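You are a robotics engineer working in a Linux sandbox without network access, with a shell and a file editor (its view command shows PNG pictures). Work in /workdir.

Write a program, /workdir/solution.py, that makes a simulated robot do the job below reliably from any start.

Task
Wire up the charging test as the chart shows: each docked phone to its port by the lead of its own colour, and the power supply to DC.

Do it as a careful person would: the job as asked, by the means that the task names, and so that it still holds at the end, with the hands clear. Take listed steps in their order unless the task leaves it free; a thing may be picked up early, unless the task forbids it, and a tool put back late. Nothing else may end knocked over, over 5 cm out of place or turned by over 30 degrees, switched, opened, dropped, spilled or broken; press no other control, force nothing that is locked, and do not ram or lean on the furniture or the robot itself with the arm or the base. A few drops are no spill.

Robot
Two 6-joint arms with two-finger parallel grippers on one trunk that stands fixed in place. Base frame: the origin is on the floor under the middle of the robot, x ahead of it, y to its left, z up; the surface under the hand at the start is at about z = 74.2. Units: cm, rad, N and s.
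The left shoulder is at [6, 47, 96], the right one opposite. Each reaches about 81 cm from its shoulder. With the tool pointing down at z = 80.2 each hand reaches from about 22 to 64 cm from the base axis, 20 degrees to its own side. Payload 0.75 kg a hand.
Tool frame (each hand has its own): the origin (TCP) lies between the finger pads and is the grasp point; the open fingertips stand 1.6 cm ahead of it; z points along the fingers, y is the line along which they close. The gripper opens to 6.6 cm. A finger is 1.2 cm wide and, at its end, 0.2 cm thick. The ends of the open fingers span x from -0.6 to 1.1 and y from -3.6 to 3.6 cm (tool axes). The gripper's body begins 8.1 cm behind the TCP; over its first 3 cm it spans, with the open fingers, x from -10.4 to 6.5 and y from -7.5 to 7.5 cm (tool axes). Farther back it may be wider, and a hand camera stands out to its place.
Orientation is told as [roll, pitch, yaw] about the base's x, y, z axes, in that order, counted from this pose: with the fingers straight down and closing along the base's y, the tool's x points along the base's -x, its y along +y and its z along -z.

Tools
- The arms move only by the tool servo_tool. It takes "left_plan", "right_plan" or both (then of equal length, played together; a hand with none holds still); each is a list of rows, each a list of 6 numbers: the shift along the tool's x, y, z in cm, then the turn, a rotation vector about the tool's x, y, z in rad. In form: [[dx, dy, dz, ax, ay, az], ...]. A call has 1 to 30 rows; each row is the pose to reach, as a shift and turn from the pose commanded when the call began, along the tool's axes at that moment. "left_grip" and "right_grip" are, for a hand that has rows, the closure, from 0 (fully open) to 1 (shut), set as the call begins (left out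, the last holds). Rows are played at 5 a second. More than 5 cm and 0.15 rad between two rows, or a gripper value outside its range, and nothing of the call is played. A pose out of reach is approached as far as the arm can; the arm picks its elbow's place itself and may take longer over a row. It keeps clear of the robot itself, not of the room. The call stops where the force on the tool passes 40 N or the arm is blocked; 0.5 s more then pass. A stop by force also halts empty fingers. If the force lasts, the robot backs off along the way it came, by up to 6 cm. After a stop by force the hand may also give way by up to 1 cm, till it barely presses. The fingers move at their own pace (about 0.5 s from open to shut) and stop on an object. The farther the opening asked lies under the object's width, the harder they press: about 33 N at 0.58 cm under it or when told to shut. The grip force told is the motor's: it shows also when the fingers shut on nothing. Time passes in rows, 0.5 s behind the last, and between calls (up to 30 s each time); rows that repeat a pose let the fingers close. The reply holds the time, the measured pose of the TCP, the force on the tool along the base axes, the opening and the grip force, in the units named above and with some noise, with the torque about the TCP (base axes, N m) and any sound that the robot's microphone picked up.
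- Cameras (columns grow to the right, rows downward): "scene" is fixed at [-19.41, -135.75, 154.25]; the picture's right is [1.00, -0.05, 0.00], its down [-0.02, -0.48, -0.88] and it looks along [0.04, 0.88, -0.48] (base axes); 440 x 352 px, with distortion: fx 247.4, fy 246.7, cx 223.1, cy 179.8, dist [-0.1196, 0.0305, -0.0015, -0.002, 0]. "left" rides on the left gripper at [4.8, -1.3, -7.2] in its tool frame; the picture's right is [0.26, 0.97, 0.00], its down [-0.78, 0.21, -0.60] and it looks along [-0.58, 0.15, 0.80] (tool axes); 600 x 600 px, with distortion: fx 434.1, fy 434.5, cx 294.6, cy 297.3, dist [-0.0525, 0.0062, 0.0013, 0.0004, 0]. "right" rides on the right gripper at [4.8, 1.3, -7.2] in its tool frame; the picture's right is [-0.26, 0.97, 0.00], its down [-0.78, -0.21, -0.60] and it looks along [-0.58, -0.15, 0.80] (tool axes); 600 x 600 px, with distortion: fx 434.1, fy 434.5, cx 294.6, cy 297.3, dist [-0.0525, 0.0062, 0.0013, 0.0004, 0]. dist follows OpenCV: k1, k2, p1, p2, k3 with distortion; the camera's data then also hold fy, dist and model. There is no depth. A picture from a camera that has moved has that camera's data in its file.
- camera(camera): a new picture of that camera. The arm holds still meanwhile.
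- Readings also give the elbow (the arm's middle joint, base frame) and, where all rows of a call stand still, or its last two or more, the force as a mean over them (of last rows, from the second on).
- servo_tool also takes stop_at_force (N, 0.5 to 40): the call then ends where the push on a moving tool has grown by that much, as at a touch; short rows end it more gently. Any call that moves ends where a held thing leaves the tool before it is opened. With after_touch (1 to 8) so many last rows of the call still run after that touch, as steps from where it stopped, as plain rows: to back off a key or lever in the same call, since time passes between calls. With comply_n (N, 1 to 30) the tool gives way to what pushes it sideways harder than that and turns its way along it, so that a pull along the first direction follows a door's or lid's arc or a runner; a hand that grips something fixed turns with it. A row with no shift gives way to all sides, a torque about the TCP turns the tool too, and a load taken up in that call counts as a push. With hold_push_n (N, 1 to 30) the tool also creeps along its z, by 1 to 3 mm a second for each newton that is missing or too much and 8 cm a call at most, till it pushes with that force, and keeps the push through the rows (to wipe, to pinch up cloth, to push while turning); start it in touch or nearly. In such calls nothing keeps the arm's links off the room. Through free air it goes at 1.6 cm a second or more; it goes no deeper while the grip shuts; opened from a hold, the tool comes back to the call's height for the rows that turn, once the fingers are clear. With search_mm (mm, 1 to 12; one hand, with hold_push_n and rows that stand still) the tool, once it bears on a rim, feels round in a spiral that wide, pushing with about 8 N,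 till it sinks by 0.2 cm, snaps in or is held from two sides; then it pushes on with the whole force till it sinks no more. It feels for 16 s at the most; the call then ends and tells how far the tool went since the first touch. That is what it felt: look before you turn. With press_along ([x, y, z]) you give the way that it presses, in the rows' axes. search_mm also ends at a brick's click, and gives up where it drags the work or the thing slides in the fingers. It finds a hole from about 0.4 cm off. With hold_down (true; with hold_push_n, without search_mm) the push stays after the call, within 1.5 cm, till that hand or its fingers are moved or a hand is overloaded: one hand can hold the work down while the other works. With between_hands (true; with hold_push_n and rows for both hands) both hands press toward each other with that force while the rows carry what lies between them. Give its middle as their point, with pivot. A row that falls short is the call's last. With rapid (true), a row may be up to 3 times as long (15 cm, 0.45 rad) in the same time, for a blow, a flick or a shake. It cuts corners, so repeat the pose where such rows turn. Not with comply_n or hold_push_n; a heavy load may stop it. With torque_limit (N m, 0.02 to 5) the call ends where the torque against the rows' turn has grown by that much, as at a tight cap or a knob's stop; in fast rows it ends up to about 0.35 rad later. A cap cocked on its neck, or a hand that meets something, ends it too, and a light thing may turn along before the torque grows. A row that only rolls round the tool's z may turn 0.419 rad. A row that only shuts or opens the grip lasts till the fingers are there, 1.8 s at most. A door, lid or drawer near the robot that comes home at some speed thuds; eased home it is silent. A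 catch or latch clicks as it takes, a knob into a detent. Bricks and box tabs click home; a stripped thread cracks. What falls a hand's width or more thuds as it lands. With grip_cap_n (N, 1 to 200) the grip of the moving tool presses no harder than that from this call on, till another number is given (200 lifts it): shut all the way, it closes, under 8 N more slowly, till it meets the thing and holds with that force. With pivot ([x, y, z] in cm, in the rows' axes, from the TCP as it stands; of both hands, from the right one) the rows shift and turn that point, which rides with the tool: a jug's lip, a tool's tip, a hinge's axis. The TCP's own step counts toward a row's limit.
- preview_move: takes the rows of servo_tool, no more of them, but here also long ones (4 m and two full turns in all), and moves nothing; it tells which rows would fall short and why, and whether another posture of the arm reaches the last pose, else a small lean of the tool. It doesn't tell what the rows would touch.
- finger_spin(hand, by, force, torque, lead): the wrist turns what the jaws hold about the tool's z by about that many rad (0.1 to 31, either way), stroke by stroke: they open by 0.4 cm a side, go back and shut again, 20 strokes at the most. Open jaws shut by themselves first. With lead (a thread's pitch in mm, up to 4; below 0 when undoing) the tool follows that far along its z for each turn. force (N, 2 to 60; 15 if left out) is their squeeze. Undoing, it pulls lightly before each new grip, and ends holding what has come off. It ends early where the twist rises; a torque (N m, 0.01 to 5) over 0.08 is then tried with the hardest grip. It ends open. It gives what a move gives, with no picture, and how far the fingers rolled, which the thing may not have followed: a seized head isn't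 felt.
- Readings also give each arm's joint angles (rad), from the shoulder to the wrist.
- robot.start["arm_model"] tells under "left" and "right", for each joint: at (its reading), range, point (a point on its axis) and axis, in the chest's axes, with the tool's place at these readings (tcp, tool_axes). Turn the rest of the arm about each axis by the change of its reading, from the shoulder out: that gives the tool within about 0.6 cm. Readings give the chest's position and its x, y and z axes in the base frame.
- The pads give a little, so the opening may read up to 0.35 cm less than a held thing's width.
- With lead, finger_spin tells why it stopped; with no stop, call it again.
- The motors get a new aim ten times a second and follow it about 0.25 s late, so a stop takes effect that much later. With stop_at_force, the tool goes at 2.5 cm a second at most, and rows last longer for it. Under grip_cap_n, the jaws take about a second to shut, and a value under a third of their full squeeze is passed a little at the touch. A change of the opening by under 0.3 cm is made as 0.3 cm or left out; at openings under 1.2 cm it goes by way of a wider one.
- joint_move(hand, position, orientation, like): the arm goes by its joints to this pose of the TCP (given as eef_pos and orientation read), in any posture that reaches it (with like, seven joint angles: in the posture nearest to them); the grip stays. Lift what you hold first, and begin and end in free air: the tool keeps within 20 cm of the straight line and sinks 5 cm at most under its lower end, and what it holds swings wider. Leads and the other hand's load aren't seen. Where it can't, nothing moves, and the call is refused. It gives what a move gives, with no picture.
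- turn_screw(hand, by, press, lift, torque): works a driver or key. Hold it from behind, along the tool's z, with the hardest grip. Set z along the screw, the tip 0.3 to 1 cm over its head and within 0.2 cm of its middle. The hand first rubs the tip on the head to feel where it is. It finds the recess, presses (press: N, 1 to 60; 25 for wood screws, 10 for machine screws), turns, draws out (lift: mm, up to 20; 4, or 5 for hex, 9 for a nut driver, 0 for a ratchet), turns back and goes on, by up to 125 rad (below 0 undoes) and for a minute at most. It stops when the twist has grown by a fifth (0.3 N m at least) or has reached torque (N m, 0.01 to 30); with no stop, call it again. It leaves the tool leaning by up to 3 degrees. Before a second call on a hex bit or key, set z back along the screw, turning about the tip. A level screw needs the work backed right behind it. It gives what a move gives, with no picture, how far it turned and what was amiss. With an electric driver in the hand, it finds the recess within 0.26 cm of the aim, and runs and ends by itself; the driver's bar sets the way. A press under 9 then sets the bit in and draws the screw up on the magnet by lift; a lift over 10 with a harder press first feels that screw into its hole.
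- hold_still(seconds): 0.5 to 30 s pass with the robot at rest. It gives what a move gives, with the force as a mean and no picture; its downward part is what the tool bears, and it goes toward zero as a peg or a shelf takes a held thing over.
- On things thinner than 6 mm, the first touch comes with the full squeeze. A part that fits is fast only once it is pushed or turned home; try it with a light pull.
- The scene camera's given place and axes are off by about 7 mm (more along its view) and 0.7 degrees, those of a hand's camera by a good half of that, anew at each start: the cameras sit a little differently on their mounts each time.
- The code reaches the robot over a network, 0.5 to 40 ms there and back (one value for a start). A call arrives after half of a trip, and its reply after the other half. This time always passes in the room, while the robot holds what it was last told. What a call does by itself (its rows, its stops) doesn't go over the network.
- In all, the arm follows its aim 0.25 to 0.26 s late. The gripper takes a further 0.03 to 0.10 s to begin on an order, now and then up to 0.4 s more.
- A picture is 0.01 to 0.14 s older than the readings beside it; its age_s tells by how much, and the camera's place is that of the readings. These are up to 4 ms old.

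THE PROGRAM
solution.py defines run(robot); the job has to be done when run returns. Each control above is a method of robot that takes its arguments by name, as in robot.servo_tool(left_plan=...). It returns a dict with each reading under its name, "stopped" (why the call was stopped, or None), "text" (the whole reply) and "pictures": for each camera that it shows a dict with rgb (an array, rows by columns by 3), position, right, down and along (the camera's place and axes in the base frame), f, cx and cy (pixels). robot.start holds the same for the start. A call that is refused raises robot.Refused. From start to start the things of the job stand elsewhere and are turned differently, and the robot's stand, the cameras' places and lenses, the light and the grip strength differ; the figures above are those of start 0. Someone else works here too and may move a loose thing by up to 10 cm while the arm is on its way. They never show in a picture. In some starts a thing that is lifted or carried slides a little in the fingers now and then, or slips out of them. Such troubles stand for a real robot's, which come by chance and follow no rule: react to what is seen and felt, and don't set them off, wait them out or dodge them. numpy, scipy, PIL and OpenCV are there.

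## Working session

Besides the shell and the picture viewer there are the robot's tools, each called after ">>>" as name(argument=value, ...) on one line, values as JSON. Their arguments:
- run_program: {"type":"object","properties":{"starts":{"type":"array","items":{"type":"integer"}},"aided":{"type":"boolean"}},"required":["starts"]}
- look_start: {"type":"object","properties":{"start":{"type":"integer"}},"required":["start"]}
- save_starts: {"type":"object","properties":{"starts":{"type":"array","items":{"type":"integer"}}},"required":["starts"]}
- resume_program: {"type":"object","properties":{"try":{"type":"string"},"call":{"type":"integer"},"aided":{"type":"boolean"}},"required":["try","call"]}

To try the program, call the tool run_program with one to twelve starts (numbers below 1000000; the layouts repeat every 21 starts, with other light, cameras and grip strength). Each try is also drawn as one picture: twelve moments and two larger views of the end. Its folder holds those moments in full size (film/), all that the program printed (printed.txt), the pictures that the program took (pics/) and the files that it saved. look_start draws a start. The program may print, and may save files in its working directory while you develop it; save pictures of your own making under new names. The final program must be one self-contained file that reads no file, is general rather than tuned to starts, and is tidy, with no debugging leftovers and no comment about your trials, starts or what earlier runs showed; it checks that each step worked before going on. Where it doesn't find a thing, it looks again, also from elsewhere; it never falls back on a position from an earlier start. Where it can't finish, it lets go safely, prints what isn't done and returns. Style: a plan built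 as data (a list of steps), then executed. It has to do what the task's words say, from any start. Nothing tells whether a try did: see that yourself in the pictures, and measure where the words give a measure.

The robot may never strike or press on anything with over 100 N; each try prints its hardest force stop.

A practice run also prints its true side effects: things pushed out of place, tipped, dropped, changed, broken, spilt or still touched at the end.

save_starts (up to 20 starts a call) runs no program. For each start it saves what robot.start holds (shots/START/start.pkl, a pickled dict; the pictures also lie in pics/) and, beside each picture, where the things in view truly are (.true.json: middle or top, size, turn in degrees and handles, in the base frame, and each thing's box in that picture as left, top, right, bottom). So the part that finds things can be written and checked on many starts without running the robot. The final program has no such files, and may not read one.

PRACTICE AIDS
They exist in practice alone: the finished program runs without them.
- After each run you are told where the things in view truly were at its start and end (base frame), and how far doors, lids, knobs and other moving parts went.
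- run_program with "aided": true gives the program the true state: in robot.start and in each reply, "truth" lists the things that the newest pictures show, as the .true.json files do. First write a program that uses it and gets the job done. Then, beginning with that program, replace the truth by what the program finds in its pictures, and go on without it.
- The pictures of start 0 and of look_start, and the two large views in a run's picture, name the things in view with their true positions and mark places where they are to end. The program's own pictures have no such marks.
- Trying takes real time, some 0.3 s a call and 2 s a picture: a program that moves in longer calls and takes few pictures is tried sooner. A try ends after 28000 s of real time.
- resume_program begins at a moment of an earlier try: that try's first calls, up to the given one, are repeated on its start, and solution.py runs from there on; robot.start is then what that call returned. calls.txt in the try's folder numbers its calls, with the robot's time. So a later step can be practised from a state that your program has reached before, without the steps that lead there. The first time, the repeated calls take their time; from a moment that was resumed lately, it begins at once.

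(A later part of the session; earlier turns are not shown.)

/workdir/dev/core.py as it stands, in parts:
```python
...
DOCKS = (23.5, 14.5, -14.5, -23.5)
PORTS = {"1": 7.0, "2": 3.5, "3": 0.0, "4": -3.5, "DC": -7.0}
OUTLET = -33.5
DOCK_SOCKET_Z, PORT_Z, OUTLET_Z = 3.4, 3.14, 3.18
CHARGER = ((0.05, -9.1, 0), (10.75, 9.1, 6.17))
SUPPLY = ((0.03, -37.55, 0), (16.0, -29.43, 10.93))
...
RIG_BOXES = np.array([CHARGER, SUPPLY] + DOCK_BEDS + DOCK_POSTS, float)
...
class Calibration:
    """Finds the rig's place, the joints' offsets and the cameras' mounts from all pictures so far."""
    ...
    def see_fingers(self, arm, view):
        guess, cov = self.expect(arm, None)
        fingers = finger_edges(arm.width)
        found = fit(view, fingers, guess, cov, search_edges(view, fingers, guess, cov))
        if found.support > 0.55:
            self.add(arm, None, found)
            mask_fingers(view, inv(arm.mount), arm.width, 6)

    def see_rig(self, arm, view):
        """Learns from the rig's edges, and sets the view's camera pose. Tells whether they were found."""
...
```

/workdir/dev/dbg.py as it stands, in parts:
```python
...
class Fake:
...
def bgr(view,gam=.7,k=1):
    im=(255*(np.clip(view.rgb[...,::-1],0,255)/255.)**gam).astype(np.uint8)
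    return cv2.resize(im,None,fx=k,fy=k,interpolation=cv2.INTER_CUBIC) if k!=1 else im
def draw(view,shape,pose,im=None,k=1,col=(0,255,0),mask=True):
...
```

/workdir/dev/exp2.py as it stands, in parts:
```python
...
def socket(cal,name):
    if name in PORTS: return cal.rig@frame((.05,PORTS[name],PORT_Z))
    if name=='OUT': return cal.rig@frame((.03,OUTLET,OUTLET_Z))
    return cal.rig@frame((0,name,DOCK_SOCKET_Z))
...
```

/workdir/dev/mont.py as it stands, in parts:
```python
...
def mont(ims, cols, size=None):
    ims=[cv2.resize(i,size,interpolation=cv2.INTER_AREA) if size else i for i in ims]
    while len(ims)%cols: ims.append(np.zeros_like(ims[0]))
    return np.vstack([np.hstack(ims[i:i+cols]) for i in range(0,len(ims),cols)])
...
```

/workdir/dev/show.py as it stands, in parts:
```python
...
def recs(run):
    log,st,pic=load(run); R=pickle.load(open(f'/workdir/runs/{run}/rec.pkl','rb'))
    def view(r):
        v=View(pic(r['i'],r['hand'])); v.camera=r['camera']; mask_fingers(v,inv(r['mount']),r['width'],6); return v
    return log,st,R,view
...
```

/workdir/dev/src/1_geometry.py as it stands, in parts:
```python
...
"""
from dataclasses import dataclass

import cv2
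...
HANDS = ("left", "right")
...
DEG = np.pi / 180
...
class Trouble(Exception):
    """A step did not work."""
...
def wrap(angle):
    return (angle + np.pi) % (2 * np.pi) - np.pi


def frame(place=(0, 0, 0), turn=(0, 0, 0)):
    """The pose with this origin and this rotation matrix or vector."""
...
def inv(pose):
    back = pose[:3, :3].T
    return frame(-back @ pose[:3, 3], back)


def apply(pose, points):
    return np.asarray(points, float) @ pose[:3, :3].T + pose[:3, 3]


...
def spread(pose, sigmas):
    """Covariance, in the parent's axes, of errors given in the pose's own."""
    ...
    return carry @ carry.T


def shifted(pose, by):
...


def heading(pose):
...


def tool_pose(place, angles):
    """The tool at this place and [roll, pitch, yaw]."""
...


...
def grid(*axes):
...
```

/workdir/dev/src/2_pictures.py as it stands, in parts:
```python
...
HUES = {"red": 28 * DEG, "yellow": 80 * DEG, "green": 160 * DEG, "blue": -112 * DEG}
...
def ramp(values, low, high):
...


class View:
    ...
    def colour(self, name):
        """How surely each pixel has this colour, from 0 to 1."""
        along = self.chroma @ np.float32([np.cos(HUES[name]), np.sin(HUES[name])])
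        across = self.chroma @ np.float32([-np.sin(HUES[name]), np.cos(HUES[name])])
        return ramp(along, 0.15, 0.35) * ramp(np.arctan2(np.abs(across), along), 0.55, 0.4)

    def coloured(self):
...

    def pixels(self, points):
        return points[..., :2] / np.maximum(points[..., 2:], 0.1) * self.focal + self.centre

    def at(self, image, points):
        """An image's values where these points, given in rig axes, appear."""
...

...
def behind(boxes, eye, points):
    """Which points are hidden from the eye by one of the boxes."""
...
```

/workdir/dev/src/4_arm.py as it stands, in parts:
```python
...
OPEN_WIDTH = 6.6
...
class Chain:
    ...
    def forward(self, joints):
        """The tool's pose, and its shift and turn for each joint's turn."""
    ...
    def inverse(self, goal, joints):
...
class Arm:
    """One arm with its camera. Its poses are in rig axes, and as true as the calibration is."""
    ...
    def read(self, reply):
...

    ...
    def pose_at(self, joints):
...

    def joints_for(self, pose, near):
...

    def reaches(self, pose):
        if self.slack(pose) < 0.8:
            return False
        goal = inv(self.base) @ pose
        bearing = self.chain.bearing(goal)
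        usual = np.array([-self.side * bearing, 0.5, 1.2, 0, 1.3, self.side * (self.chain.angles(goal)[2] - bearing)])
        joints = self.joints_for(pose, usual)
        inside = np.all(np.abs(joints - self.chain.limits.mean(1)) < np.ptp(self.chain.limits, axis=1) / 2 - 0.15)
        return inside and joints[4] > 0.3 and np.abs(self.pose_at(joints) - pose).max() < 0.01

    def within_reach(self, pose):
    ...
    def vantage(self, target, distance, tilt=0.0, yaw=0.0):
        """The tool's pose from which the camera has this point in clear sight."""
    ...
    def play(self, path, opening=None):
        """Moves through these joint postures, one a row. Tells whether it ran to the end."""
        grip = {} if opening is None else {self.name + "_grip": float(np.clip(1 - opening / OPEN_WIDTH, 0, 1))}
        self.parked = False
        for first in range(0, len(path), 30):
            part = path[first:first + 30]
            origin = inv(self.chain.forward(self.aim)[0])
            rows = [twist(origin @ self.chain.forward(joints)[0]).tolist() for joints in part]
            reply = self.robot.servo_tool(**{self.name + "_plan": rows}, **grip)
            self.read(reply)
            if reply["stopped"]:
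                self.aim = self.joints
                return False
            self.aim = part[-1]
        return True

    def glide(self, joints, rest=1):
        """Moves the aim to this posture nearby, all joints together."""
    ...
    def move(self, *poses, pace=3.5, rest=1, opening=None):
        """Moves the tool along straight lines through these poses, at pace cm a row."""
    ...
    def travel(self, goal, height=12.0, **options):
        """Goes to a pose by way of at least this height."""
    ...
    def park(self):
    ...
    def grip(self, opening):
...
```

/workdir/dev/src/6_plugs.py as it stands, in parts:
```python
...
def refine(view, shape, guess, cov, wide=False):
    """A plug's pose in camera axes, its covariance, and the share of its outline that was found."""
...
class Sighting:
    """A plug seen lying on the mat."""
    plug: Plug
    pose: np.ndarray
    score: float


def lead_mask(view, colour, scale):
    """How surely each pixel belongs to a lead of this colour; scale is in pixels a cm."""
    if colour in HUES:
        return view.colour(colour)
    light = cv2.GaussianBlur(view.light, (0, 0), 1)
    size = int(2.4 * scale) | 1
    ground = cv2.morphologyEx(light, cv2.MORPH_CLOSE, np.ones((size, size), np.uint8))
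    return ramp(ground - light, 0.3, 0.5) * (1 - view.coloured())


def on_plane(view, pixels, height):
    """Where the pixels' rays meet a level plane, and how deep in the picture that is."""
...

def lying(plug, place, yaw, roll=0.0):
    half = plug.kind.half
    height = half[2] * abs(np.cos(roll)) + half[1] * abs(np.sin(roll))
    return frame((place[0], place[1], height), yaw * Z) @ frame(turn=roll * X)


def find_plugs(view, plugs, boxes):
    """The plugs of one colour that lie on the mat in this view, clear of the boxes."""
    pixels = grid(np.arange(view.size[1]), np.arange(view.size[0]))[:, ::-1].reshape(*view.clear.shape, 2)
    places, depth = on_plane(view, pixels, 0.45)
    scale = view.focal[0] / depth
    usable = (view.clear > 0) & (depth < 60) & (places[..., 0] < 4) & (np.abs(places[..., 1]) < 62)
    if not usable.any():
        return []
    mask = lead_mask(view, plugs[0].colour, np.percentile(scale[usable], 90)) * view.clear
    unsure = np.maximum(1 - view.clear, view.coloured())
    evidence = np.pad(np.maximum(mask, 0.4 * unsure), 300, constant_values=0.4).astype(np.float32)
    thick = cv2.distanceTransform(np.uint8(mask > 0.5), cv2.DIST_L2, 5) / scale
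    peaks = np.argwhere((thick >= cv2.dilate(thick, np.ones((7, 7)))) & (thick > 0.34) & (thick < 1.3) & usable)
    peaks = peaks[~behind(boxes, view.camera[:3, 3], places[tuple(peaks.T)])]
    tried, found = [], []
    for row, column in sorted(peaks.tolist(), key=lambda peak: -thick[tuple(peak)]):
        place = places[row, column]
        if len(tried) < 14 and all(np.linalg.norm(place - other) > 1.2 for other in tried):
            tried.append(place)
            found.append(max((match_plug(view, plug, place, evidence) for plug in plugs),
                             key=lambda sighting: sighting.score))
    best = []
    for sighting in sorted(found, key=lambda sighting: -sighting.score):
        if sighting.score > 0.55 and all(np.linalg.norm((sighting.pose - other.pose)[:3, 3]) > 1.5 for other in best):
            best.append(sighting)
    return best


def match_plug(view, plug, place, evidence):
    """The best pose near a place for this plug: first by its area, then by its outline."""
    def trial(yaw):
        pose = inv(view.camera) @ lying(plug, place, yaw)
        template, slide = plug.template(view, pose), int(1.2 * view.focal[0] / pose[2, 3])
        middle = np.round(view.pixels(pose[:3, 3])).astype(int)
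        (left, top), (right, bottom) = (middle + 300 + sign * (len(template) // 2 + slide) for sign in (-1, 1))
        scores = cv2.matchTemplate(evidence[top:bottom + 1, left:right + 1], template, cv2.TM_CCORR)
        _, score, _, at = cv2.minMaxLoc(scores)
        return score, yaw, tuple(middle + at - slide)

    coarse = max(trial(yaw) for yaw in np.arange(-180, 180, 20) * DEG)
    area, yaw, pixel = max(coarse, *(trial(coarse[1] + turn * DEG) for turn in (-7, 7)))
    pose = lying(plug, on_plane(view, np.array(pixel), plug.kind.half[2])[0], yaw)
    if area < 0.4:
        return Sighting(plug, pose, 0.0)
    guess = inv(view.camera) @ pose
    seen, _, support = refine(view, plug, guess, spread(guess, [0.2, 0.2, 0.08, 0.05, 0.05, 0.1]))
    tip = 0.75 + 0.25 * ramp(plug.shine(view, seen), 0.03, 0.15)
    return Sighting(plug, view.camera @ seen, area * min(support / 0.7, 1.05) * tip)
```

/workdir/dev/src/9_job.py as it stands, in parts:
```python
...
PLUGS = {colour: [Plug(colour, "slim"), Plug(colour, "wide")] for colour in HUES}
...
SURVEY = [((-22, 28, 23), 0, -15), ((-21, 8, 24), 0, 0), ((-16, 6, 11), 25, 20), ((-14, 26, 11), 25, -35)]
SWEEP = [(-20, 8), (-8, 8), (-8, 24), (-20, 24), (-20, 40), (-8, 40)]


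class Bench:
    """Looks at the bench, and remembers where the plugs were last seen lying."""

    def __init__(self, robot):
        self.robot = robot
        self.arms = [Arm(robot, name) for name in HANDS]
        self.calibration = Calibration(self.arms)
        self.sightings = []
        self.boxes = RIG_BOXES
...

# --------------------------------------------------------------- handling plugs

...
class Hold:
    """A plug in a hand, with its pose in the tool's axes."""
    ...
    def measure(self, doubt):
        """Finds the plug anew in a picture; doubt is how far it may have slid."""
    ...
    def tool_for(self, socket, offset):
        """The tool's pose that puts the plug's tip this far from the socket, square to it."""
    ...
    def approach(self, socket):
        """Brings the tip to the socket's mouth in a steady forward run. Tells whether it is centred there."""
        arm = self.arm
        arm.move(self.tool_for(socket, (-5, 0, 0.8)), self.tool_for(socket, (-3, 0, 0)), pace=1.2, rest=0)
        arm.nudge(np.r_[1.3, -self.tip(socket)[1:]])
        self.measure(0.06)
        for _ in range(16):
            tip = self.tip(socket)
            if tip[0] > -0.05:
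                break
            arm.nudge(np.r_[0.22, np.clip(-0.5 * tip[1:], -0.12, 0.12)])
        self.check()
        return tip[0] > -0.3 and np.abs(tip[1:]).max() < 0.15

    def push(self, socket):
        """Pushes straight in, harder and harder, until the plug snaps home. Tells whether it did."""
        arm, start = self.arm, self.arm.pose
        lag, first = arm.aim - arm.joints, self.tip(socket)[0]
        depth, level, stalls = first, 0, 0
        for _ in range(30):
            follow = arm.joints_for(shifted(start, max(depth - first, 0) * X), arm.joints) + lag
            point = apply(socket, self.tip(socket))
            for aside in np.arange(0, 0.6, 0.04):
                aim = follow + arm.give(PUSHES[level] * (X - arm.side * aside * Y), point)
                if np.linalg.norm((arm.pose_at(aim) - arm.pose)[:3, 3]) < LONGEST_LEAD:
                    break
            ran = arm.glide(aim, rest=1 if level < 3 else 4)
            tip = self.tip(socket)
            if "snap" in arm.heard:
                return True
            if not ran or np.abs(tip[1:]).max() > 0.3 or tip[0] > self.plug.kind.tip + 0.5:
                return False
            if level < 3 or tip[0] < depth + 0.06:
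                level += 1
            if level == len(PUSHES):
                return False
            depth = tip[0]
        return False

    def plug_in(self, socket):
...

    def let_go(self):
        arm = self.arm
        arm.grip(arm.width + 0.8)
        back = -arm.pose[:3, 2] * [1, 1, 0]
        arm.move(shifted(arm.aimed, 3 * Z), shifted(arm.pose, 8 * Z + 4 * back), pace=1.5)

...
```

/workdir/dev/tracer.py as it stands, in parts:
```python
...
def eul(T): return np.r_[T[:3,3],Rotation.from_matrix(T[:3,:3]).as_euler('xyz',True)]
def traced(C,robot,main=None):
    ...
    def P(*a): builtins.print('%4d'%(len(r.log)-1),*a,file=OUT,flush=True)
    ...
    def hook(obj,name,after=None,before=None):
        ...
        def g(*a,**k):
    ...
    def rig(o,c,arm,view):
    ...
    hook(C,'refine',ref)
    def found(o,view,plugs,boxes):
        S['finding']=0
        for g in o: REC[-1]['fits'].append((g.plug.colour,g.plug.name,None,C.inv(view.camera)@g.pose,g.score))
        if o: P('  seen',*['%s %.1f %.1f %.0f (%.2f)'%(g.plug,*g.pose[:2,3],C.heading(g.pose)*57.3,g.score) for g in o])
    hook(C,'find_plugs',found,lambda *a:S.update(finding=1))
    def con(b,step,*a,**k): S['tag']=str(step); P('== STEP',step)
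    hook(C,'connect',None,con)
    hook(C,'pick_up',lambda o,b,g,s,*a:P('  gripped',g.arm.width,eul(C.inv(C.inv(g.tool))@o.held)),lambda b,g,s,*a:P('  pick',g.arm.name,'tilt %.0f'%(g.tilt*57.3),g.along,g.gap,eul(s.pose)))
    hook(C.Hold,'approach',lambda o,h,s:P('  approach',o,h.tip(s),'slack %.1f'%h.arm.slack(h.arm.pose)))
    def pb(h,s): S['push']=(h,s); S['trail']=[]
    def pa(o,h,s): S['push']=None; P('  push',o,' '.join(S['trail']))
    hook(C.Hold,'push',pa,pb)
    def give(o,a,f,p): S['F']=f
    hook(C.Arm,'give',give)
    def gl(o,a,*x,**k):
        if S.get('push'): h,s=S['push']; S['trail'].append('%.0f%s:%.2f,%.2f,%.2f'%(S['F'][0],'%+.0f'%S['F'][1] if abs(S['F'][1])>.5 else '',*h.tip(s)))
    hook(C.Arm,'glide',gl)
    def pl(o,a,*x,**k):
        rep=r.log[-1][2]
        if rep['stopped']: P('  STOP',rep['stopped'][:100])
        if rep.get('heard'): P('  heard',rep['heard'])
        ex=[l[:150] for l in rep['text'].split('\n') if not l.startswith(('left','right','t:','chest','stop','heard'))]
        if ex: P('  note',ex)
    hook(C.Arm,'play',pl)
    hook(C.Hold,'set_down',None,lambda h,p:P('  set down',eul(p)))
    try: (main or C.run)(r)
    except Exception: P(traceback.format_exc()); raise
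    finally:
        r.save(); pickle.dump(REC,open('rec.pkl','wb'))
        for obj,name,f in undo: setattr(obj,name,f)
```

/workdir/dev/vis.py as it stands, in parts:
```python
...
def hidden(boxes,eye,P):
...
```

View /workdir/dev/z.png

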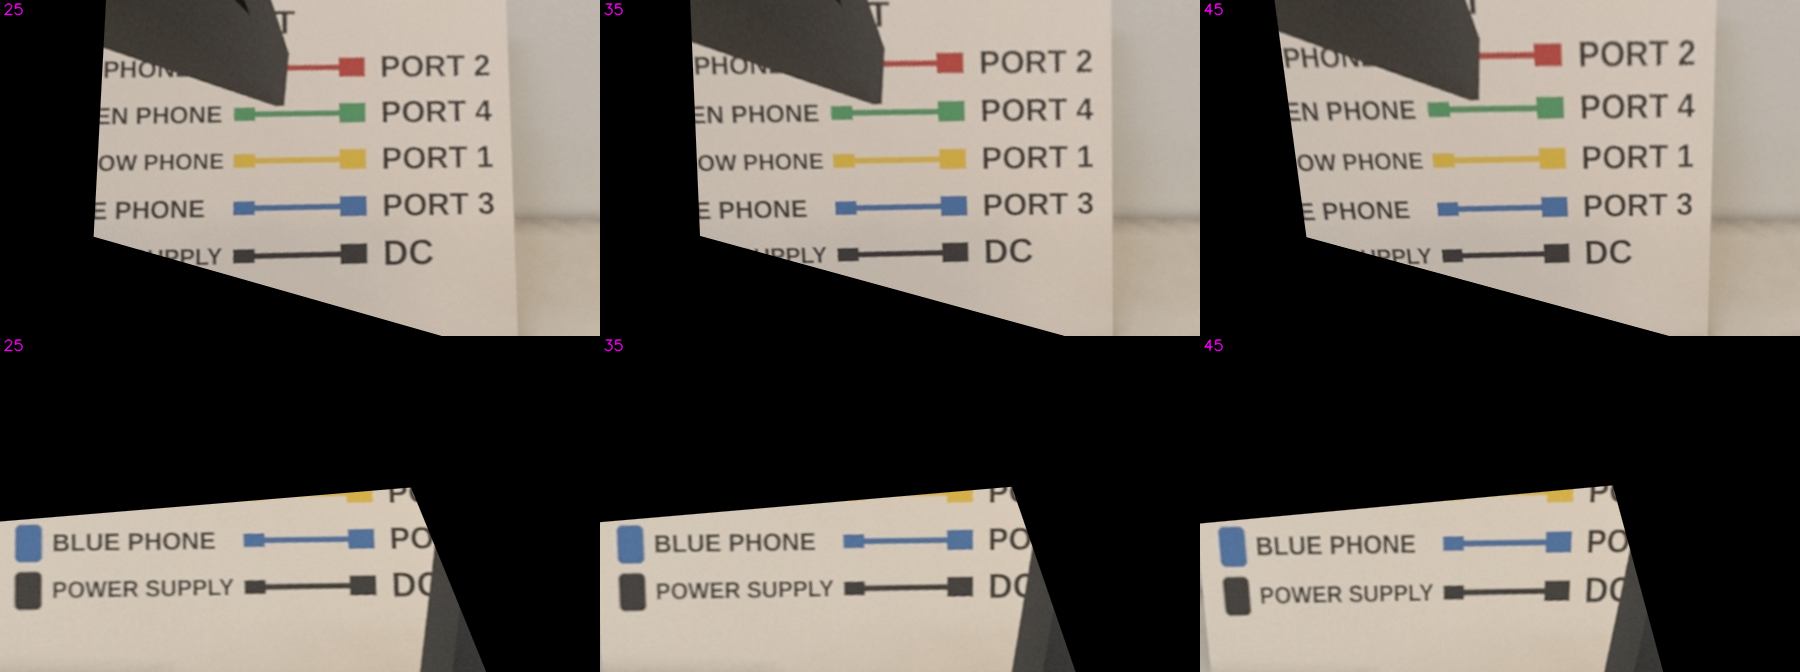

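```bash
cd /workdir/dev; cat > src/7_chart.py <<'E'
# ------------------------------------------------------------------ the chart

CHART_MIDDLE, CHART_UP = np.array([29, 0, 13.1]), np.array([np.sin(35 * DEG), 0, np.cos(35 * DEG)])
CHART_SCALE = 14
DIGITS = {"1": ("..##.", ".###.", "...#.", "...#.", "...#.", "...#.", "...#."),
          "2": (".###.", "#...#", "....#", "...#.", "..#..", ".#...", "#####"),
          "3": (".###.", "#...#", "....#", "..##.", "....#", "#...#", ".###."),
          "4": ("...#.", "..##.", ".#.#.", "#..#.", "#####", "...#.", "...#.")}


def blobs(mask):
    """Left, top, width and height, in cm, of each blob in a mask of the chart."""
    return cv2.connectedComponentsWithStats(np.uint8(mask))[2][1:, :4] / CHART_SCALE


def cut(image, left, top, width, height):
    size = round(width * CHART_SCALE), round(height * CHART_SCALE)
    middle = (left + width / 2) * CHART_SCALE - 0.5, (top + height / 2) * CHART_SCALE - 0.5
    return cv2.getRectSubPix(np.float32(image), size, middle)


def likeness(glyph):
    """How like each digit a glyph is."""
    coarse = cv2.resize(glyph, (5, 7), interpolation=cv2.INTER_AREA).ravel()
    return np.array([np.corrcoef(coarse, [mark == "#" for mark in "".join(rows)])[0, 1] for rows in DIGITS.values()])


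def read_rows(view):
    """For each lead drawn on the chart, how like each digit the number beside it is."""
    down, across = np.arange(16, -14, -1 / CHART_SCALE), np.arange(20, -32, -1 / CHART_SCALE)
    points = (CHART_MIDDLE + grid(down, across) @ [CHART_UP, Y]).reshape(len(down), len(across), 3)
    light, clear = view.at(view.light, points), view.at(view.clear, points)
    rows = {}
    for colour in HUES:
        for left, top, width, height in blobs(view.at(view.colour(colour), points) > 0.5):
            line = left + width + 0.5, top + height / 2 - 1.7, 12.5, 3.4
            if width < 4 or not 1 < height < 2.8 or cut(clear, *line).min() < 0.5:
                continue
            text = cut(light, *line)
            paper, black = np.percentile(text, [75, 3])
            ink = ramp(text, paper, black - 1e-3)
            letters = [blob for blob in blobs(ink > 0.5) if 1.3 < blob[3] < 2.7]
            if letters:
                left, top, width, height = max(letters, key=lambda blob: blob[0])
                if left > 7 and width < height:
                    rows[colour] = likeness(cut(ink, left + width / 2 - 0.34 * height, top, 0.68 * height, height))
    return rows


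def pair_off(scores, names, least):
    """Gives each colour its own name by the scores, or None if one of them is in doubt."""
    if len(scores) == len(names):
        table = np.array(list(scores.values()))
        rows, columns = linear_sum_assignment(-table)
        if table[rows, columns].min() > least and (table.argmax(1) == columns).all():
            return {colour: list(names)[column] for colour, column in zip(scores, columns)}
    return None


def dock_colours(view):
    """For each colour, how many points of each dock's phone show it."""
    points = np.array([grid([2, 5, 8], y + np.array([-2, 0, 2]), [3.8]) for y in DOCKS])
    return {colour: view.at(view.colour(colour) * view.clear, points).sum(1) for colour in HUES}


E
python3 - <<'E'
p='src/2_pictures.py'; s=open(p).read()
s=s.replace('''    def pixels(self, points):''','''    def foreign(self, colour):
        """How surely each pixel has a colour other than this one."""
        return self.coloured() * (1 - self.colour(colour)) if colour in HUES else self.coloured()

    def without_foreign(self, colour):
        """This view, with what has other colours counted as hidden."""
        view = copy.copy(self)
        solid = cv2.erode(np.uint8(self.foreign(colour) > 0.5), np.ones((3, 3)))
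        view.clear = self.clear * (1 - cv2.dilate(solid, np.ones((7, 7))))
        return view

    def pixels(self, points):''')
s=s.replace('''        return ramp(along, 0.15, 0.35) * ramp(''','''        return ramp(along, 0.15, 0.35) * ramp(''')
open(p,'w').write(s)
p='src/1_geometry.py'; s=open(p).read()
s=s.replace("from dataclasses import dataclass\n","import copy\nimport itertools\nfrom dataclasses import dataclass\n")
open(p,'w').write(s)

p='src/4_arm.py'; s=open(p).read()
s=s.replace('''    def reaches(self, pose):
        if self.slack(pose) < 0.8:
            return False
''','''    def strain(self, pose):
        """How awkward this pose is for the arm, by its reach and its wrist; endless if out of reach."""
        slack = self.slack(pose)
        if slack < 0.8:
            return np.inf
''').replace('''        return inside and joints[4] > 0.3 and np.abs(self.pose_at(joints) - pose).max() < 0.01
''','''        if not inside or np.abs(self.pose_at(joints) - pose).max() > 0.01:
            return np.inf
        return 0.5 * max(3 - slack, 0) - 0.01 * min(slack, 15) + 5 * max(0.35 - abs(joints[4]), 0)
''').replace("np.array([-self.side * bearing, 0.5, 1.2, 0, 1.3,","np.array([-self.side * bearing, 0.5, 1.2, 0, 1.0,")
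s=s.replace("            self.aim = part[-1]\n","            self.aim = self.chain.inverse(self.chain.forward(part[-1])[0], self.joints)\n")
open(p,'w').write(s)

p='src/6_plugs.py'; s=open(p).read()
a=s.index("def find_plugs"); b=s.index("def match_plug")
s=s[:a]+'''def find_plugs(view, plugs, boxes, hints=()):
    """The plugs of one colour that lie on the mat in this view, clear of the boxes, best first."""
    colour = plugs[0].colour
    pixels = grid(np.arange(view.size[1]), np.arange(view.size[0]))[:, ::-1].reshape(*view.clear.shape, 2)
    places, depth = on_plane(view, pixels, 0.45)
    scale = view.focal[0] / depth
    usable = (view.clear > 0) & (depth < 50) & (places[..., 0] < 4) & (np.abs(places[..., 1]) < 62)
    if not usable.any():
        return []
    mask = lead_mask(view, colour, np.percentile(scale[usable], 90)) * view.clear
    unsure = np.maximum(1 - view.clear, view.coloured())
    evidence = np.pad(np.maximum(mask, 0.4 * unsure), 300, constant_values=0.4).astype(np.float32)
    thick = cv2.distanceTransform(np.uint8(mask > 0.5), cv2.DIST_L2, 5) / scale
    peaks = np.argwhere((thick >= cv2.dilate(thick, np.ones((7, 7)))) & (thick > 0.32) & (thick < 1.3) & usable)
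    seeds = places[tuple(peaks[np.argsort(-thick[tuple(peaks.T)])].T)]
    seeds = [hint for hint in hints if view.at(np.float32(usable), hint) > 0.5] + list(
        seeds[~behind(boxes, view.camera[:3, 3], seeds)])
    view, tried, found = view.without_foreign(colour), [], []
    for place in seeds:
        if len(tried) < 14 and all(np.linalg.norm(place - other) > 1.2 for other in tried):
            tried.append(place)
            found += [match_plug(view, plug, place, evidence) for plug in plugs]
    best = []
    for sighting in sorted(found, key=lambda sighting: -sighting.score):
        if sighting.score > 0.2 and all(np.linalg.norm(sighting.place - other.place) > 2 for other in best):
            best.append(sighting)
    return best


'''+s[b:]
s=s.replace("if area < 0.4:","if area < 0.3:")
s=s.replace('''    score: float

''','''    score: float

    @property
    def place(self):
        return self.pose[:3, 3]

    @property
    def level(self):
        """The pose with any roll or pitch left out."""
        return frame(self.place, heading(self.pose) * Z)

''',1)
s=s.replace('''def lying(plug, place, yaw, roll=0.0):
    half = plug.kind.half
    height = half[2] * abs(np.cos(roll)) + half[1] * abs(np.sin(roll))
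    return frame((place[0], place[1], height), yaw * Z) @ frame(turn=roll * X)
''','''def lying(plug, place, yaw):
    return frame((place[0], place[1], plug.kind.half[2]), yaw * Z)
''')
s+='''

def trace_lead(view, sighting):
    """Poses along the lead behind a lying plug, in the plug's axes, and how surely it shows at each."""
    plug, run = sighting.plug, np.arange(14) * 0.5
    mask = lead_mask(view, plug.colour, view.focal[0] / view.camera[2, 3]) * view.clear
    evidence = cv2.GaussianBlur(np.maximum(mask, 0.3 * view.foreign(plug.colour)), (0, 0), 2)
    bends = grid(np.linspace(-0.15, 0.15, 5), np.linspace(-0.3, 0.3, 21), np.linspace(-0.04, 0.04, 17))
    yaws = bends @ [np.ones_like(run), run, run ** 2]
    points = np.cumsum(-0.5 * np.dstack([np.cos(yaws), np.sin(yaws), 0 * yaws]), axis=1) - plug.kind.half[0] * X
    ground = apply(sighting.level, points) * [1, 1, 0.6]
    best = np.argmax(view.at(evidence, ground).sum(1) - np.abs(bends) @ [2, 1, 10])
    return [frame(point, yaw * Z) for point, yaw in zip(points[best], yaws[best])], view.at(mask, ground[best])


'''
s=s.replace("\n\n\n\n\ndef trace_lead","\n\n\ndef trace_lead")
open(p,'w').write(s)
E
cat > src/8_ways.py <<'E'
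# ---------------------------------------------------------- ways to take a plug

FINGER_END = 1.647
CORD = 0.25
HAND_POINTS = np.vstack([grid(np.linspace(-10.4, 6.5, 7), np.linspace(-7.5, 7.5, 7), [-8.1]),
                         grid([4, 6.5], [-3, 0, 3], [-5.5]),
                         grid([-2.1, 1.8], [-3, 3], [-4]), grid([-1.1, 1.3], [-2.2, 2.2], [-1])])


@dataclass
class Grasp:
    """How a hand takes a plug. The spot, in the plug's axes, is where the fingers' front corners come."""
    arm: Arm
    plug: Plug
    tilt: float
    spot: np.ndarray
    half: float
    gap: float
    drag: float = 0.0

    @property
    def by_body(self):
        return self.half > CORD

    @property
    def tool(self):
        """The tool's pose in the plug's axes."""
        height = FINGER_END * np.cos(self.tilt) + 0.95 * np.sin(self.tilt) - self.plug.kind.half[2]
        return self.spot @ tool_pose((-1.6 * np.sin(self.tilt), 0, height), (0, -self.tilt, 0))

    def strain(self, pose):
        """How awkward it is to hold the plug at this pose; endless if the hand would meet the rig."""
        tool = pose @ self.tool
        points = apply(tool, HAND_POINTS)[:, None]
        inside = (points > RIG_BOXES[:, 0] - 0.2) & (points < RIG_BOXES[:, 1] + 0.2)
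        return np.inf if inside.all(2).any() else self.arm.strain(tool)


def clutter_in(view):
    """How surely each pixel shows a lead; what the fingers hide counts a little."""
    leads = np.maximum(view.coloured(), lead_mask(view, "black", view.focal[0] / view.camera[2, 3]))
    return np.where(view.clear > 0, leads, np.float32(0.2))


class Surroundings:
    """What lies on and around a plug, as a view from above shows it."""

    def __init__(self, view, sighting):
        self.view, self.plug, self.pose = view, sighting.plug, sighting.level
        self.lead, self.lead_shows = trace_lead(view, sighting)
        own = np.zeros(view.clear.shape, np.uint8)
        parts = [self.plug.body * 1.15, self.plug.sleeve * [1, 1.4, 1.4]]
        parts += [apply(spot, grid([-0.4, 0.4], [-0.4, 0.4], [-0.4, 0])) for spot in self.lead]
        for part in parts:
            pixels = view.pixels(apply(inv(view.camera) @ sighting.pose, part))
            cv2.fillConvexPoly(own, cv2.convexHull(np.int32(np.round(pixels))), 1)
        foreign = cv2.erode(view.foreign(self.plug.colour), np.ones((3, 3)))
        self.clutter = np.where(own > 0, foreign, clutter_in(view))

    def clutter_at(self, points):
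        return self.view.at(self.clutter, apply(self.pose, points))

    def hindrance(self, spot, half, gap):
        """How much lies where the fingers would come down and close."""
        points = grid(np.linspace(-1.8, 0.2, 11), np.linspace(-1, 1, 17) * (half + gap + 0.2), [0])
        weights = np.where(points[:, 0] > -1.1, 1, 0.3)
        return self.clutter_at(apply(spot, points)) @ weights / weights.sum()

    def drag(self, spot):
        """How far the plug must be drawn back to come out from under what lies ahead of this spot."""
        line = [(x, 0, 0) for x in np.arange(-1.4, self.plug.nose[0, 3], 0.2)] + [pose[:3, 3] for pose in self.lead]
        line = np.array([point for point in line if point[0] > spot[0, 3] - 0.5])
        across = np.linspace(-1, 1, 9)[:, None] * (self.plug.kind.half[1] + 0.4) * Y
        covered = line[self.clutter_at(line[:, None] + across).mean(1) > 0.2]
        return self.plug.nose[0, 3] - spot[0, 3] + 2.5 if len(covered) else 0.0

    def holds(self):
        """Each (spot, half width, gap) at which the plug can be taken, with what speaks against it."""
        holds = [((frame(along * X), self.plug.kind.half[1], gap), abs(along - 0.6) + (0.7 - gap))
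                 for along in (0.6, 0.9, 0.2, -0.2) for gap in (0.7, 0.35)]
        holds += [((spot, CORD, 0.45), 1 + 0.1 * index + 4 * (1 - self.lead_shows[index:index + 3].mean()))
                  for index, spot in enumerate(self.lead[:-2])]
        return [(hold, cost + 22 * self.hindrance(*hold)) for hold, cost in holds]


def choose_grasp(arms, sighting, seat, around=None, detour=2.5):
    """The best grasp of a lying plug, and whether it also serves to plug it in."""
    plug, pose = sighting.plug, sighting.level
    holds = around.holds() if around else [((frame(0.6 * X), plug.kind.half[1], 0.7), 0)]
    options = []
    for (hold, cost), arm in itertools.product(holds, arms):
        tilts = (30, 36, 22, 12, 0) if hold[1] > CORD else (10, 0, 20)
        for rank, tilt in enumerate(tilts):
            grasp = Grasp(arm, plug, tilt * DEG, *hold)
            options.append((cost + 0.3 * rank + detour, grasp, False))
            if grasp.by_body and tilt > 20:
                options.append((cost + 0.3 * rank, grasp, True))
    best, chosen = np.inf, None
    for cost, grasp, direct in sorted(options, key=lambda option: option[0]):
        if cost - 0.3 < best:
            cost += grasp.strain(pose) + (grasp.strain(seat) if direct else 0)
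            if cost < best:
                best, chosen = cost, (grasp, direct)
    if chosen is None:
        raise Trouble(f"the {plug} lies out of reach")
    if around:
        chosen[0].drag = around.drag(chosen[0].spot)
    return chosen


def resting_places(arms, grasp, seat, start):
    """Poses on the mat, near the start, to which this grasp brings the plug and from which it can be plugged in."""
    plug = grasp.plug
    takers = [Grasp(arm, plug, 33 * DEG, frame(0.6 * X), plug.kind.half[1], 0.7) for arm in arms]
    takers = [taker for taker in takers if taker.arm.slack(seat @ taker.tool) > 0.8]
    own = any(taker.arm is grasp.arm for taker in takers)
    yaw = np.clip(heading(start), -0.4, 0.4) if own else -0.5 * grasp.arm.side
    places = []
    for place in grid(np.arange(-20, -7, 1.0), np.arange(-38, 39, 1.0)):
        pose = lying(plug, place, yaw)
        sprung = [lying(plug, place, turn * DEG) for turn in (-50, 50)]
        if grasp.arm.slack(pose @ grasp.tool) > 1.5 and any(
                min(taker.arm.slack(other @ taker.tool) for other in sprung) > 1.5 for taker in takers):
            places.append(pose)
    distances = [np.linalg.norm((pose - start)[:3, 3]) for pose in places]
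    return [pose for pose, distance in zip(places, distances) if distance < min(distances) + 11]


E
python3 - <<'E'
p='src/9_job.py'; s=open(p).read()
a=s.index("class Bench"); b=s.index("# --------------------------------------------------------------- handling")
s=s[:a]+'''CHART_VIEWS = [(1, -10, 48), (0, -8, 48), (1, -17, 46), (1, -3, 46), (0, -15, 52), (0, 0, 52)]
SURE = 0.55


class Bench:
    """Looks at the bench, and remembers where the loose plugs were last seen lying."""

    def __init__(self, robot):
        self.robot = robot
        self.arms = [Arm(robot, name) for name in HANDS]
        self.calibration = Calibration(self.arms)
        self.sightings, self.seated = [], []
        self.phones = {colour: np.zeros(len(DOCKS)) for colour in HUES}

    def use(self, arm):
        """Gets the other arm out of this one's way."""
        for other in self.arms:
            if other is not arm:
                other.park()
        return arm

    def nearest_arm(self, point):
        return max(self.arms, key=lambda arm: arm.slack(tool_pose(point, (0, 0, 0))))

    def look(self, arm):
        view = arm.view()
        self.calibration.see_rig(arm, view)
        return view

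    def look_at(self, arm, point, distance, tilt=0.0):
        self.use(arm).travel(arm.vantage(point, distance, tilt), opening=OPEN_WIDTH)
        return self.look(arm)

    def take_in(self, arm, view):
        """Learns all that a view with an open hand shows. Tells whether it shows the rig."""
        self.calibration.see_fingers(arm, view)
        if not self.calibration.see_rig(arm, view):
            return False
        for colour, counts in dock_colours(view).items():
            self.phones[colour] += counts
        if view.camera[2, 3] > 22:
            for colour in PLUGS:
                self.note(view, colour)
        return True

    def survey(self):
        """Calibrates each arm on the rig, and notes the phones and the plugs on the way."""
        found = {arm: int(self.take_in(arm, arm.view(self.robot.start["pictures"][arm.name]))) for arm in self.arms}
        for arm in self.arms:
            for place, tilt, yaw in SURVEY:
                place = np.multiply(place, [1, arm.side, 1])
                place[2] = place[2] if found[arm] > 1 else max(place[2], 22)
                self.use(arm).travel(tool_pose(place, (0, -tilt * DEG, arm.side * yaw * DEG)))
                found[arm] += self.take_in(arm, arm.view())
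        if min(found.values()) < 3:
            raise Trouble("the cameras do not find the charger and the docks")
        phones = pair_off(self.phones, DOCKS, 6)
        if phones is None:
            raise Trouble("the phones' colours cannot be told")
        return phones

    def read_chart(self):
        """The port that the chart gives for each colour."""
        rows = {}
        for hand, aside, distance in CHART_VIEWS:
            rows.update(read_rows(self.look_at(self.arms[hand], CHART_MIDDLE + aside * Y + Z, distance, 45 * DEG)))
            chart = pair_off(rows, DIGITS, 0.5)
            if chart:
                return chart
        raise Trouble("the chart cannot be read")

    def note(self, view, colour, expected=None):
        """Remembers and returns the loose plugs of this colour in the view; one that is expected may be half hidden."""
        plugs = [plug for plug in PLUGS[colour]
                 if plug.colour == "black" or all(step.plug is not plug for step in self.seated)]
        boxes = np.vstack([RIG_BOXES] + [[apply(step.socket, [(-3.8, -0.9, -0.5), (0, 0.9, 0.5)])] for step in self.seated])
        fresh = []
        for new in find_plugs(view, plugs, boxes, [expected.place] if expected else []):
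            if expected and new.score <= SURE and np.linalg.norm(new.place - expected.place) < 1.5:
                like = abs(wrap(heading(new.pose) - heading(expected.pose))) < 0.5
                fresh.append(Sighting(expected.plug, new.pose if like else expected.pose, new.score))
            elif new.score > SURE:
                fresh.append(new)
        self.sightings = fresh + [old for old in self.sightings if old is not expected and not any(
            new.plug is old.plug and np.linalg.norm(new.place - old.place) < 2 for new in fresh)]
        return fresh

    def recall(self, step):
        """The likeliest sighting of the step's plug; of a lead's two like ends, the one to the step's side."""
        known = sorted((seen for seen in self.sightings if seen.plug is step.plug), key=lambda seen: -seen.score)
        ends = 2 if step.plug.colour == "black" else 1
        return max(known[:ends], key=lambda seen: step.side * seen.place[1], default=None)

    def forget(self, sighting):
        self.sightings = [other for other in self.sightings if other is not sighting]

    def locate(self, step):
        """A fresh sighting of the step's plug from above, with its view."""
        sweep = [np.array([x, side * y, 0]) for x, y in SWEEP for side in (1, -1)]
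        last = step.socket[:3, 3]
        for _ in range(len(sweep) + 8):
            known = self.recall(step)
            if known:
                last = known.place
                try:
                    arm = choose_grasp(self.arms, known, step.seat)[0].arm
                except Trouble:
                    arm = self.nearest_arm(last)
                view = self.look_at(arm, last, 22)
                fresh = self.note(view, step.plug.colour, known)
                again = self.recall(step)
                if any(again is sighting for sighting in fresh):
                    return again, view
            elif sweep:
                sweep.sort(key=lambda point: np.linalg.norm(point - last))
                point = sweep.pop(0)
                self.note(self.look_at(self.nearest_arm(point), point, 28), step.plug.colour)
        raise Trouble(f"the {step.plug} is nowhere to be seen")

    def clear_place(self, grasp, seat, start):
        """A clear place on the mat at which to set a plug down, so that it can be plugged in from there."""
        places = resting_places(self.arms, grasp, seat, start)
        if not places:
            raise Trouble(f"no hand can bring the {grasp.plug} to its socket")
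        room = grid(np.arange(-2.5, 3.1, 0.25), np.arange(-2.6, 2.7, 0.2), [-0.2])
        weights = np.exp(-0.5 * ((room[:, 0] / 2) ** 2 + (room[:, 1] / 1.8) ** 2))
        view = self.look_at(grasp.arm, np.mean([pose[:3, 3] for pose in places], axis=0) + 2 * X, 27)
        points = np.array([apply(pose, room) for pose in places])
        blocked = np.maximum(view.at(clutter_in(view), points), 0.2 * (1 - view.at(view.clear, points)))
        moves = np.array([(pose - start)[:3, 3] for pose in places])
        costs = 60 * blocked @ weights / weights.sum() + 0.04 * np.linalg.norm(moves, axis=1) - 0.04 * moves[:, 0]
        for index in np.argsort(costs):
            if grasp.strain(places[index]) < np.inf:
                return places[index]
        raise Trouble(f"there is no place to set the {grasp.plug} down")


'''+s[b:]
s=s.replace("SWEEP = [(-20, 8), (-8, 8), (-8, 24), (-20, 24), (-20, 40), (-8, 40)]\n\n\n","SWEEP = [(-20, 8), (-8, 8), (-8, 24), (-20, 24), (-20, 40), (-8, 40)]\n")
a=s.index("    def let_go(self):")
s=s[:a].rstrip()+'''


def let_go(arm):
    arm.grip(arm.width + 0.8)
    back = -arm.pose[:3, 2] * [1, 1, 0]
    arm.move(shifted(arm.aimed, 3 * Z), shifted(arm.pose, 8 * Z + 4 * back), pace=1.5)


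def set_down(bench, grasp, place):
    arm, goal = grasp.arm, place @ grasp.tool
    bench.sightings.append(Sighting(grasp.plug, place, 1.0))
    try:
        arm.travel(shifted(goal, 2 * Z), 6, pace=2.5)
        arm.move(shifted(arm.aimed, goal[:3, 3] - arm.pose[:3, 3]), pace=0.7)
    finally:
        let_go(arm)


def pick_up(bench, grasp, sighting):
    """Closes in on a lying plug by sight, takes it, and lifts it. Returns its pose in the tool's axes."""
    arm, plug = bench.use(grasp.arm), grasp.plug
    arm.travel(shifted(sighting.level @ grasp.tool, 4 * Z), 10, opening=2 * (grasp.half + grasp.gap))
    seen, cov = sighting, np.zeros((6, 6))
    for doubt in (0.4, 0.08):
        if grasp.by_body:
            view = bench.look(arm).without_foreign(plug.colour)
            guess = inv(view.camera) @ seen.pose
            pose, cov, support = refine(view, plug, guess, cov + spread(guess, [doubt, doubt, 0.05, 0.04, 0.04, 0.06]), True)
            if support < 0.45:
                raise Trouble(f"the {plug} is not where it was seen")
            seen = Sighting(plug, view.camera @ pose, support)
        goal = shifted(seen.level @ grasp.tool, 1.1 * Z)
        if doubt > 0.1:
            arm.move(goal, pace=2)
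    arm.glide(arm.aim + arm.joints_for(goal, arm.joints) - arm.joints)
    arm.move(shifted(arm.aimed, -1.2 * Z), pace=0.5)
    arm.grip(0)
    if abs(arm.width + 0.08 - 2 * grasp.half) > (0.2 if grasp.by_body else 0.3):
        let_go(arm)
        raise Trouble(f"the fingers did not close squarely on the {plug}")
    held = inv(arm.pose) @ seen.pose
    bench.forget(sighting)
    out = shifted(arm.aimed, 0.4 * Z - grasp.drag * (seen.level @ grasp.spot)[:3, 0])
    arm.move(out, shifted(out, 4.5 * Z), pace=1.3)
    return held


# -------------------------------------------------------------------- the job

@dataclass(eq=False)
class Step:
    """Put this plug into this socket; of a lead's two like ends, take the one to this side."""
    plug: Plug
    name: str
    socket: np.ndarray
    side: int = 1

    def __str__(self):
        return f"{self.plug} into {self.name}"

    @property
    def seat(self):
        return self.socket @ frame(-self.plug.kind.half[0] * X)


def harm(bench, first, later):
    """How likely the first step's lead is to fall across the later step's plug, or to drag it away."""
    moved, waiting = bench.recall(first), bench.recall(later)
    if first is later or moved is None or waiting is None:
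        return 0.0
    parts = np.linspace(0, 1, 30)
    start, end = first.socket[:2, 3] - (3, 0), apply(moved.level, -11 * X)[:2]
    misses = np.linalg.norm(start + parts[:, None] * (end - start) - waiting.place[:2], axis=1)
    cover = np.max(np.exp(-0.5 * (misses / (2.5 + 1.5 * parts)) ** 2) * np.interp(parts, [0, 0.4], [3, 1]))
    reach = np.linalg.norm(waiting.place - first.socket[:3, 3]) if first.plug.colour == later.plug.colour else 0
    return cover + 0.04 * max(reach - 25, 0)


def tidiest(bench, steps):
    """The steps in the order in which the fewest loose plugs get buried."""
    harms = np.array([[harm(bench, first, later) for later in steps] for first in steps])
    orders = np.array(list(itertools.permutations(range(len(steps)))))
    first, later = np.triu_indices(len(steps), 1)
    hands = np.array([bench.nearest_arm(step.socket[:3, 3]).side for step in steps])
    costs = harms[orders[:, first], orders[:, later]].sum(1) + 0.005 * np.abs(np.diff(hands[orders])).sum(1)
    return [steps[index] for index in orders[np.argmin(costs)]]


def make_plan(bench, phones, chart):
    """The steps: both ends of the phones' leads, then both ends of the supply's."""
    def port(plug, name):
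        return Step(plug, f"port {name}", frame((CHARGER[0][0], PORTS[name], PORT_Z)))

    steps = []
    for colour, name in chart.items():
        slim, wide = PLUGS[colour]
        steps += [Step(slim, f"the {colour} phone", frame((0, phones[colour], DOCK_SOCKET_Z))), port(wide, name)]
    power, = PLUGS["black"]
    supply = [Step(power, "the supply", frame((SUPPLY[0][0], OUTLET, OUTLET_Z)), side=-1), port(power, "DC")]
    return tidiest(bench, steps) + tidiest(bench, supply)


def connect(bench, step, attempt):
    """One go at a step: plugs the plug in, or moves it to where that can be done."""
    sighting, view = bench.locate(step)
    grasp, direct = choose_grasp(bench.arms, sighting, step.seat, Surroundings(view, sighting), 2 + attempt)
    place = sighting.level if direct else bench.clear_place(grasp, step.seat, sighting.level)
    held = pick_up(bench, grasp, sighting)
    if not direct:
        return set_down(bench, grasp, place)
    try:
        Hold(bench, grasp, held).plug_in(step.socket)
    except Trouble:
        set_down(bench, grasp, place)
        raise
    let_go(grasp.arm)
    bench.look(grasp.arm)
    bench.seated.append(step)


def run(robot):
    bench = Bench(robot)
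    phones = bench.survey()
    plan = make_plan(bench, phones, bench.read_chart())
    for step in plan:
        for attempt in range(5):
            try:
                connect(bench, step, attempt)
            except Trouble as trouble:
                print(f"{step}: {trouble}")
                if "nowhere" in str(trouble):
                    break
            if step in bench.seated:
                break
    for arm, y in ((0, 19), (0, 3), (1, -3), (1, -19), (1, -30)):
        bench.look_at(bench.arms[arm], (-2, y, 3), 22)
    for arm in bench.arms:
        arm.park()
    for step in plan:
        if step not in bench.seated:
            print("Not done:", step)
'''
s=s.replace('''        arm = self.arm
        arm.travel(self.tool_for(socket, (-5.5, 0, 3)), 8, pace=2.5)''','''        arm = self.arm
        self.measure(0.03)
        arm.travel(self.tool_for(socket, (-5.5, 0, 3)), 8, pace=2.5)''')
s=s.replace("depth, level, stalls = first, 0, 0","depth, level = first, 0")
open(p,'w').write(s)
p='tracer.py'; s=open(p).read()
s=s.replace("def found(o,view,plugs,boxes):","def found(o,view,plugs,*a):")
s=s.replace("        if o: P('  seen',*['%s %.1f %.1f %.0f (%.2f)'%(g.plug,*g.pose[:2,3],C.heading(g.pose)*57.3,g.score) for g in o])","        o=[g for g in o if g.score>(.3 if S.get('tag') else .55)]\n        if o: P('  seen',*['%s %.1f %.1f %.0f (%.2f)'%(str(g.plug)[:-5],*g.pose[:2,3],C.heading(g.pose)*57.3,g.score) for g in o[:4]])")
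s=s.replace("for g in o: REC[-1]['fits']","for g in o[:3]: g.score>.3 and REC[-1]['fits']")
a=s.index("    hook(C,'pick_up'"); b=s.index("    hook(C.Hold,'approach'")
s=s[:a]+"""    hook(C,'pick_up',lambda o,b,g,s,*a:P('  gripped',g.arm.width,eul(g.tool@o)),lambda b,g,s,*a:P('  pick',g.arm.name,'tilt %.0f'%(g.tilt*57.3),'spot',g.spot[:2,3],'gap',g.gap,'drag %.1f'%g.drag,eul(s.pose)))
    hook(C,'make_plan',lambda o,b,p,c:P('PLAN',p,c,[str(s.plug)[:-5] for s in o],'rig',b.calibration.state[:4]))
    hook(C,'read_rows',lambda o,v:P('  rows',o))
"""+s[b:]
s=s.replace("hook(C.Hold,'set_down',None,lambda h,p:P('  set down',eul(p)))","hook(C,'set_down',None,lambda b,g,p:P('  set down',eul(p),g.arm.width))")
open(p,'w').write(s)
E
sh build.sh
cat > t8.py <<'E'
from show import *
log,st,R,view=recs('016_start0'); V=lambda i:view([r for r in R if r['i']==i][0])
print(read_rows(V(20)))
b=Bench(Fake(st))
for a in b.arms: b.take_in(a,a.view(st['pictures'][a.name]))
for i in (3,5,12,14):
    for c in PLUGS: b.note(V(i),c)
print(b.phones); plan=make_plan(b,pair_off(b.phones,DOCKS,3),pair_off(read_rows(V(20)),DIGITS,.5)); print([str(s) for s in plan])
ims=[]
for i,n in ((54,'red slim'),(515,'blue slim'),(380,'yellow wide'),(647,'black round plug into the s')):
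    s=[s for s in plan if str(s).startswith(n)][0]; v=V(i); k=b.recall(s); t=time.time()
    f=b.note(v,s.plug.colour,k); g=b.recall(s); print(n,[(str(x.plug),x.place,round(x.score,2)) for x in f])
    A=Surroundings(v,g); gr,d=choose_grasp(b.arms,g,s.seat,A); print(gr.arm.name,gr.tilt/DEG,gr.spot[:2,3],gr.gap,gr.drag,d,np.array([c for _,c in A.holds()]),time.time()-t,len(resting_places(b.arms,gr,s.seat,g.level)))
    im=bgr(v); draw(v,g.plug,inv(v.camera)@g.pose,im,col=(255,0,255))
    px=lambda P:v.pixels(apply(inv(v.camera)@g.level,P))
    for p in A.lead: cv2.circle(im,tuple(px(p[:3,3]-.15*Z).astype(int)),1,(255,255,255),-1)
    for sg in (1,-1): cv2.line(im,*[tuple(u) for u in px(apply(gr.spot,[(0,sg*(gr.half+gr.gap),0),(-1,sg*(gr.half+gr.gap),0)])).astype(int)],(0,255,255),2)
    c=px(np.zeros(3)).astype(int); sl=np.s_[max(c[1]-80,0):,max(c[0]-110,0):]; pad=lambda x:cv2.resize(cv2.copyMakeBorder(x[sl][:220,:220],0,220,0,220,0)[:220,:220],(440,440))
    ims+=[pad(im),pad(cv2.cvtColor(np.uint8(255*A.clutter),8))]
cv2.imwrite('z.png',mont(ims,4))
E
python3 t8.py
```

```text
{'red': array([ 0.22,  0.74,  0.41, -0.12]), 'yellow': array([ 0.17,  0.32,  0.1 , -0.12]), 'green': array([ 0.62, -0.23, -0.06,  0.59]), 'blue': array([ 0.19,  0.47,  0.83, -0.19])}
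{'red': array([9., 0., 0., 0.]), 'yellow': array([0., 0., 9., 0.]), 'green': array([0.  , 7.77, 0.  , 0.  ]), 'blue': array([0., 0., 0., 9.])}Traceback (most recent call last):
  File "/workdir/dev/t8.py", line 8, in <module>
    print(b.phones); plan=make_plan(b,pair_off(b.phones,DOCKS,3),pair_off(read_rows(V(20)),DIGITS,.5)); print([str(s) for s in plan])
                          ~~~~~~~~~^^^^^^^^^^^^^^^^^^^^^^^^^^^^^^^^^^^^^^^^^^^^^^^^^^^^^^^^^^^^^^^^^^^
  File "/workdir/dev/core.py", line 1447, in make_plan
    for colour, name in chart.items():
                        ^^^^^^^^^^^
AttributeError: 'NoneType' object has no attribute 'items'
```

```bash
cd /workdir/dev; cat > t9.py <<'E'
from show import *
import core
log,st,R,view=recs('016_start0'); V=lambda i:view([r for r in R if r['i']==i][0])
G=[]; old=core.likeness
core.likeness=lambda g:(G.append(cv2.resize(g,(7,10),interpolation=cv2.INTER_AREA)),old(g))[1]
read_rows(V(20))
for r in range(10): print('   '.join(''.join('#' if x>.5 else '+' if x>.3 else '.' for x in g[r]) for g in G))
E
python3 t9.py
```

```text
.+###+.   .+##+..   ...###.   .#####.
+##+##.   +###+..   ..+###.   ##+.+##
+#..+#+   +.+#+..   ..####.   ++...##
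....+#+   ..+#+..   .+#.##.   ....+#+
....##.   ..+#+..   .#+.##.   ..+###.
...##..   ..+##..   ++..##.   ...+##+
..##...   ..+##..   #+..##+   .....##
.##....   ..+##..   #######   ++...##
###+++.   ..###+.   ++++###   ###++##
######+   +######   ....+#.   .#####.
```

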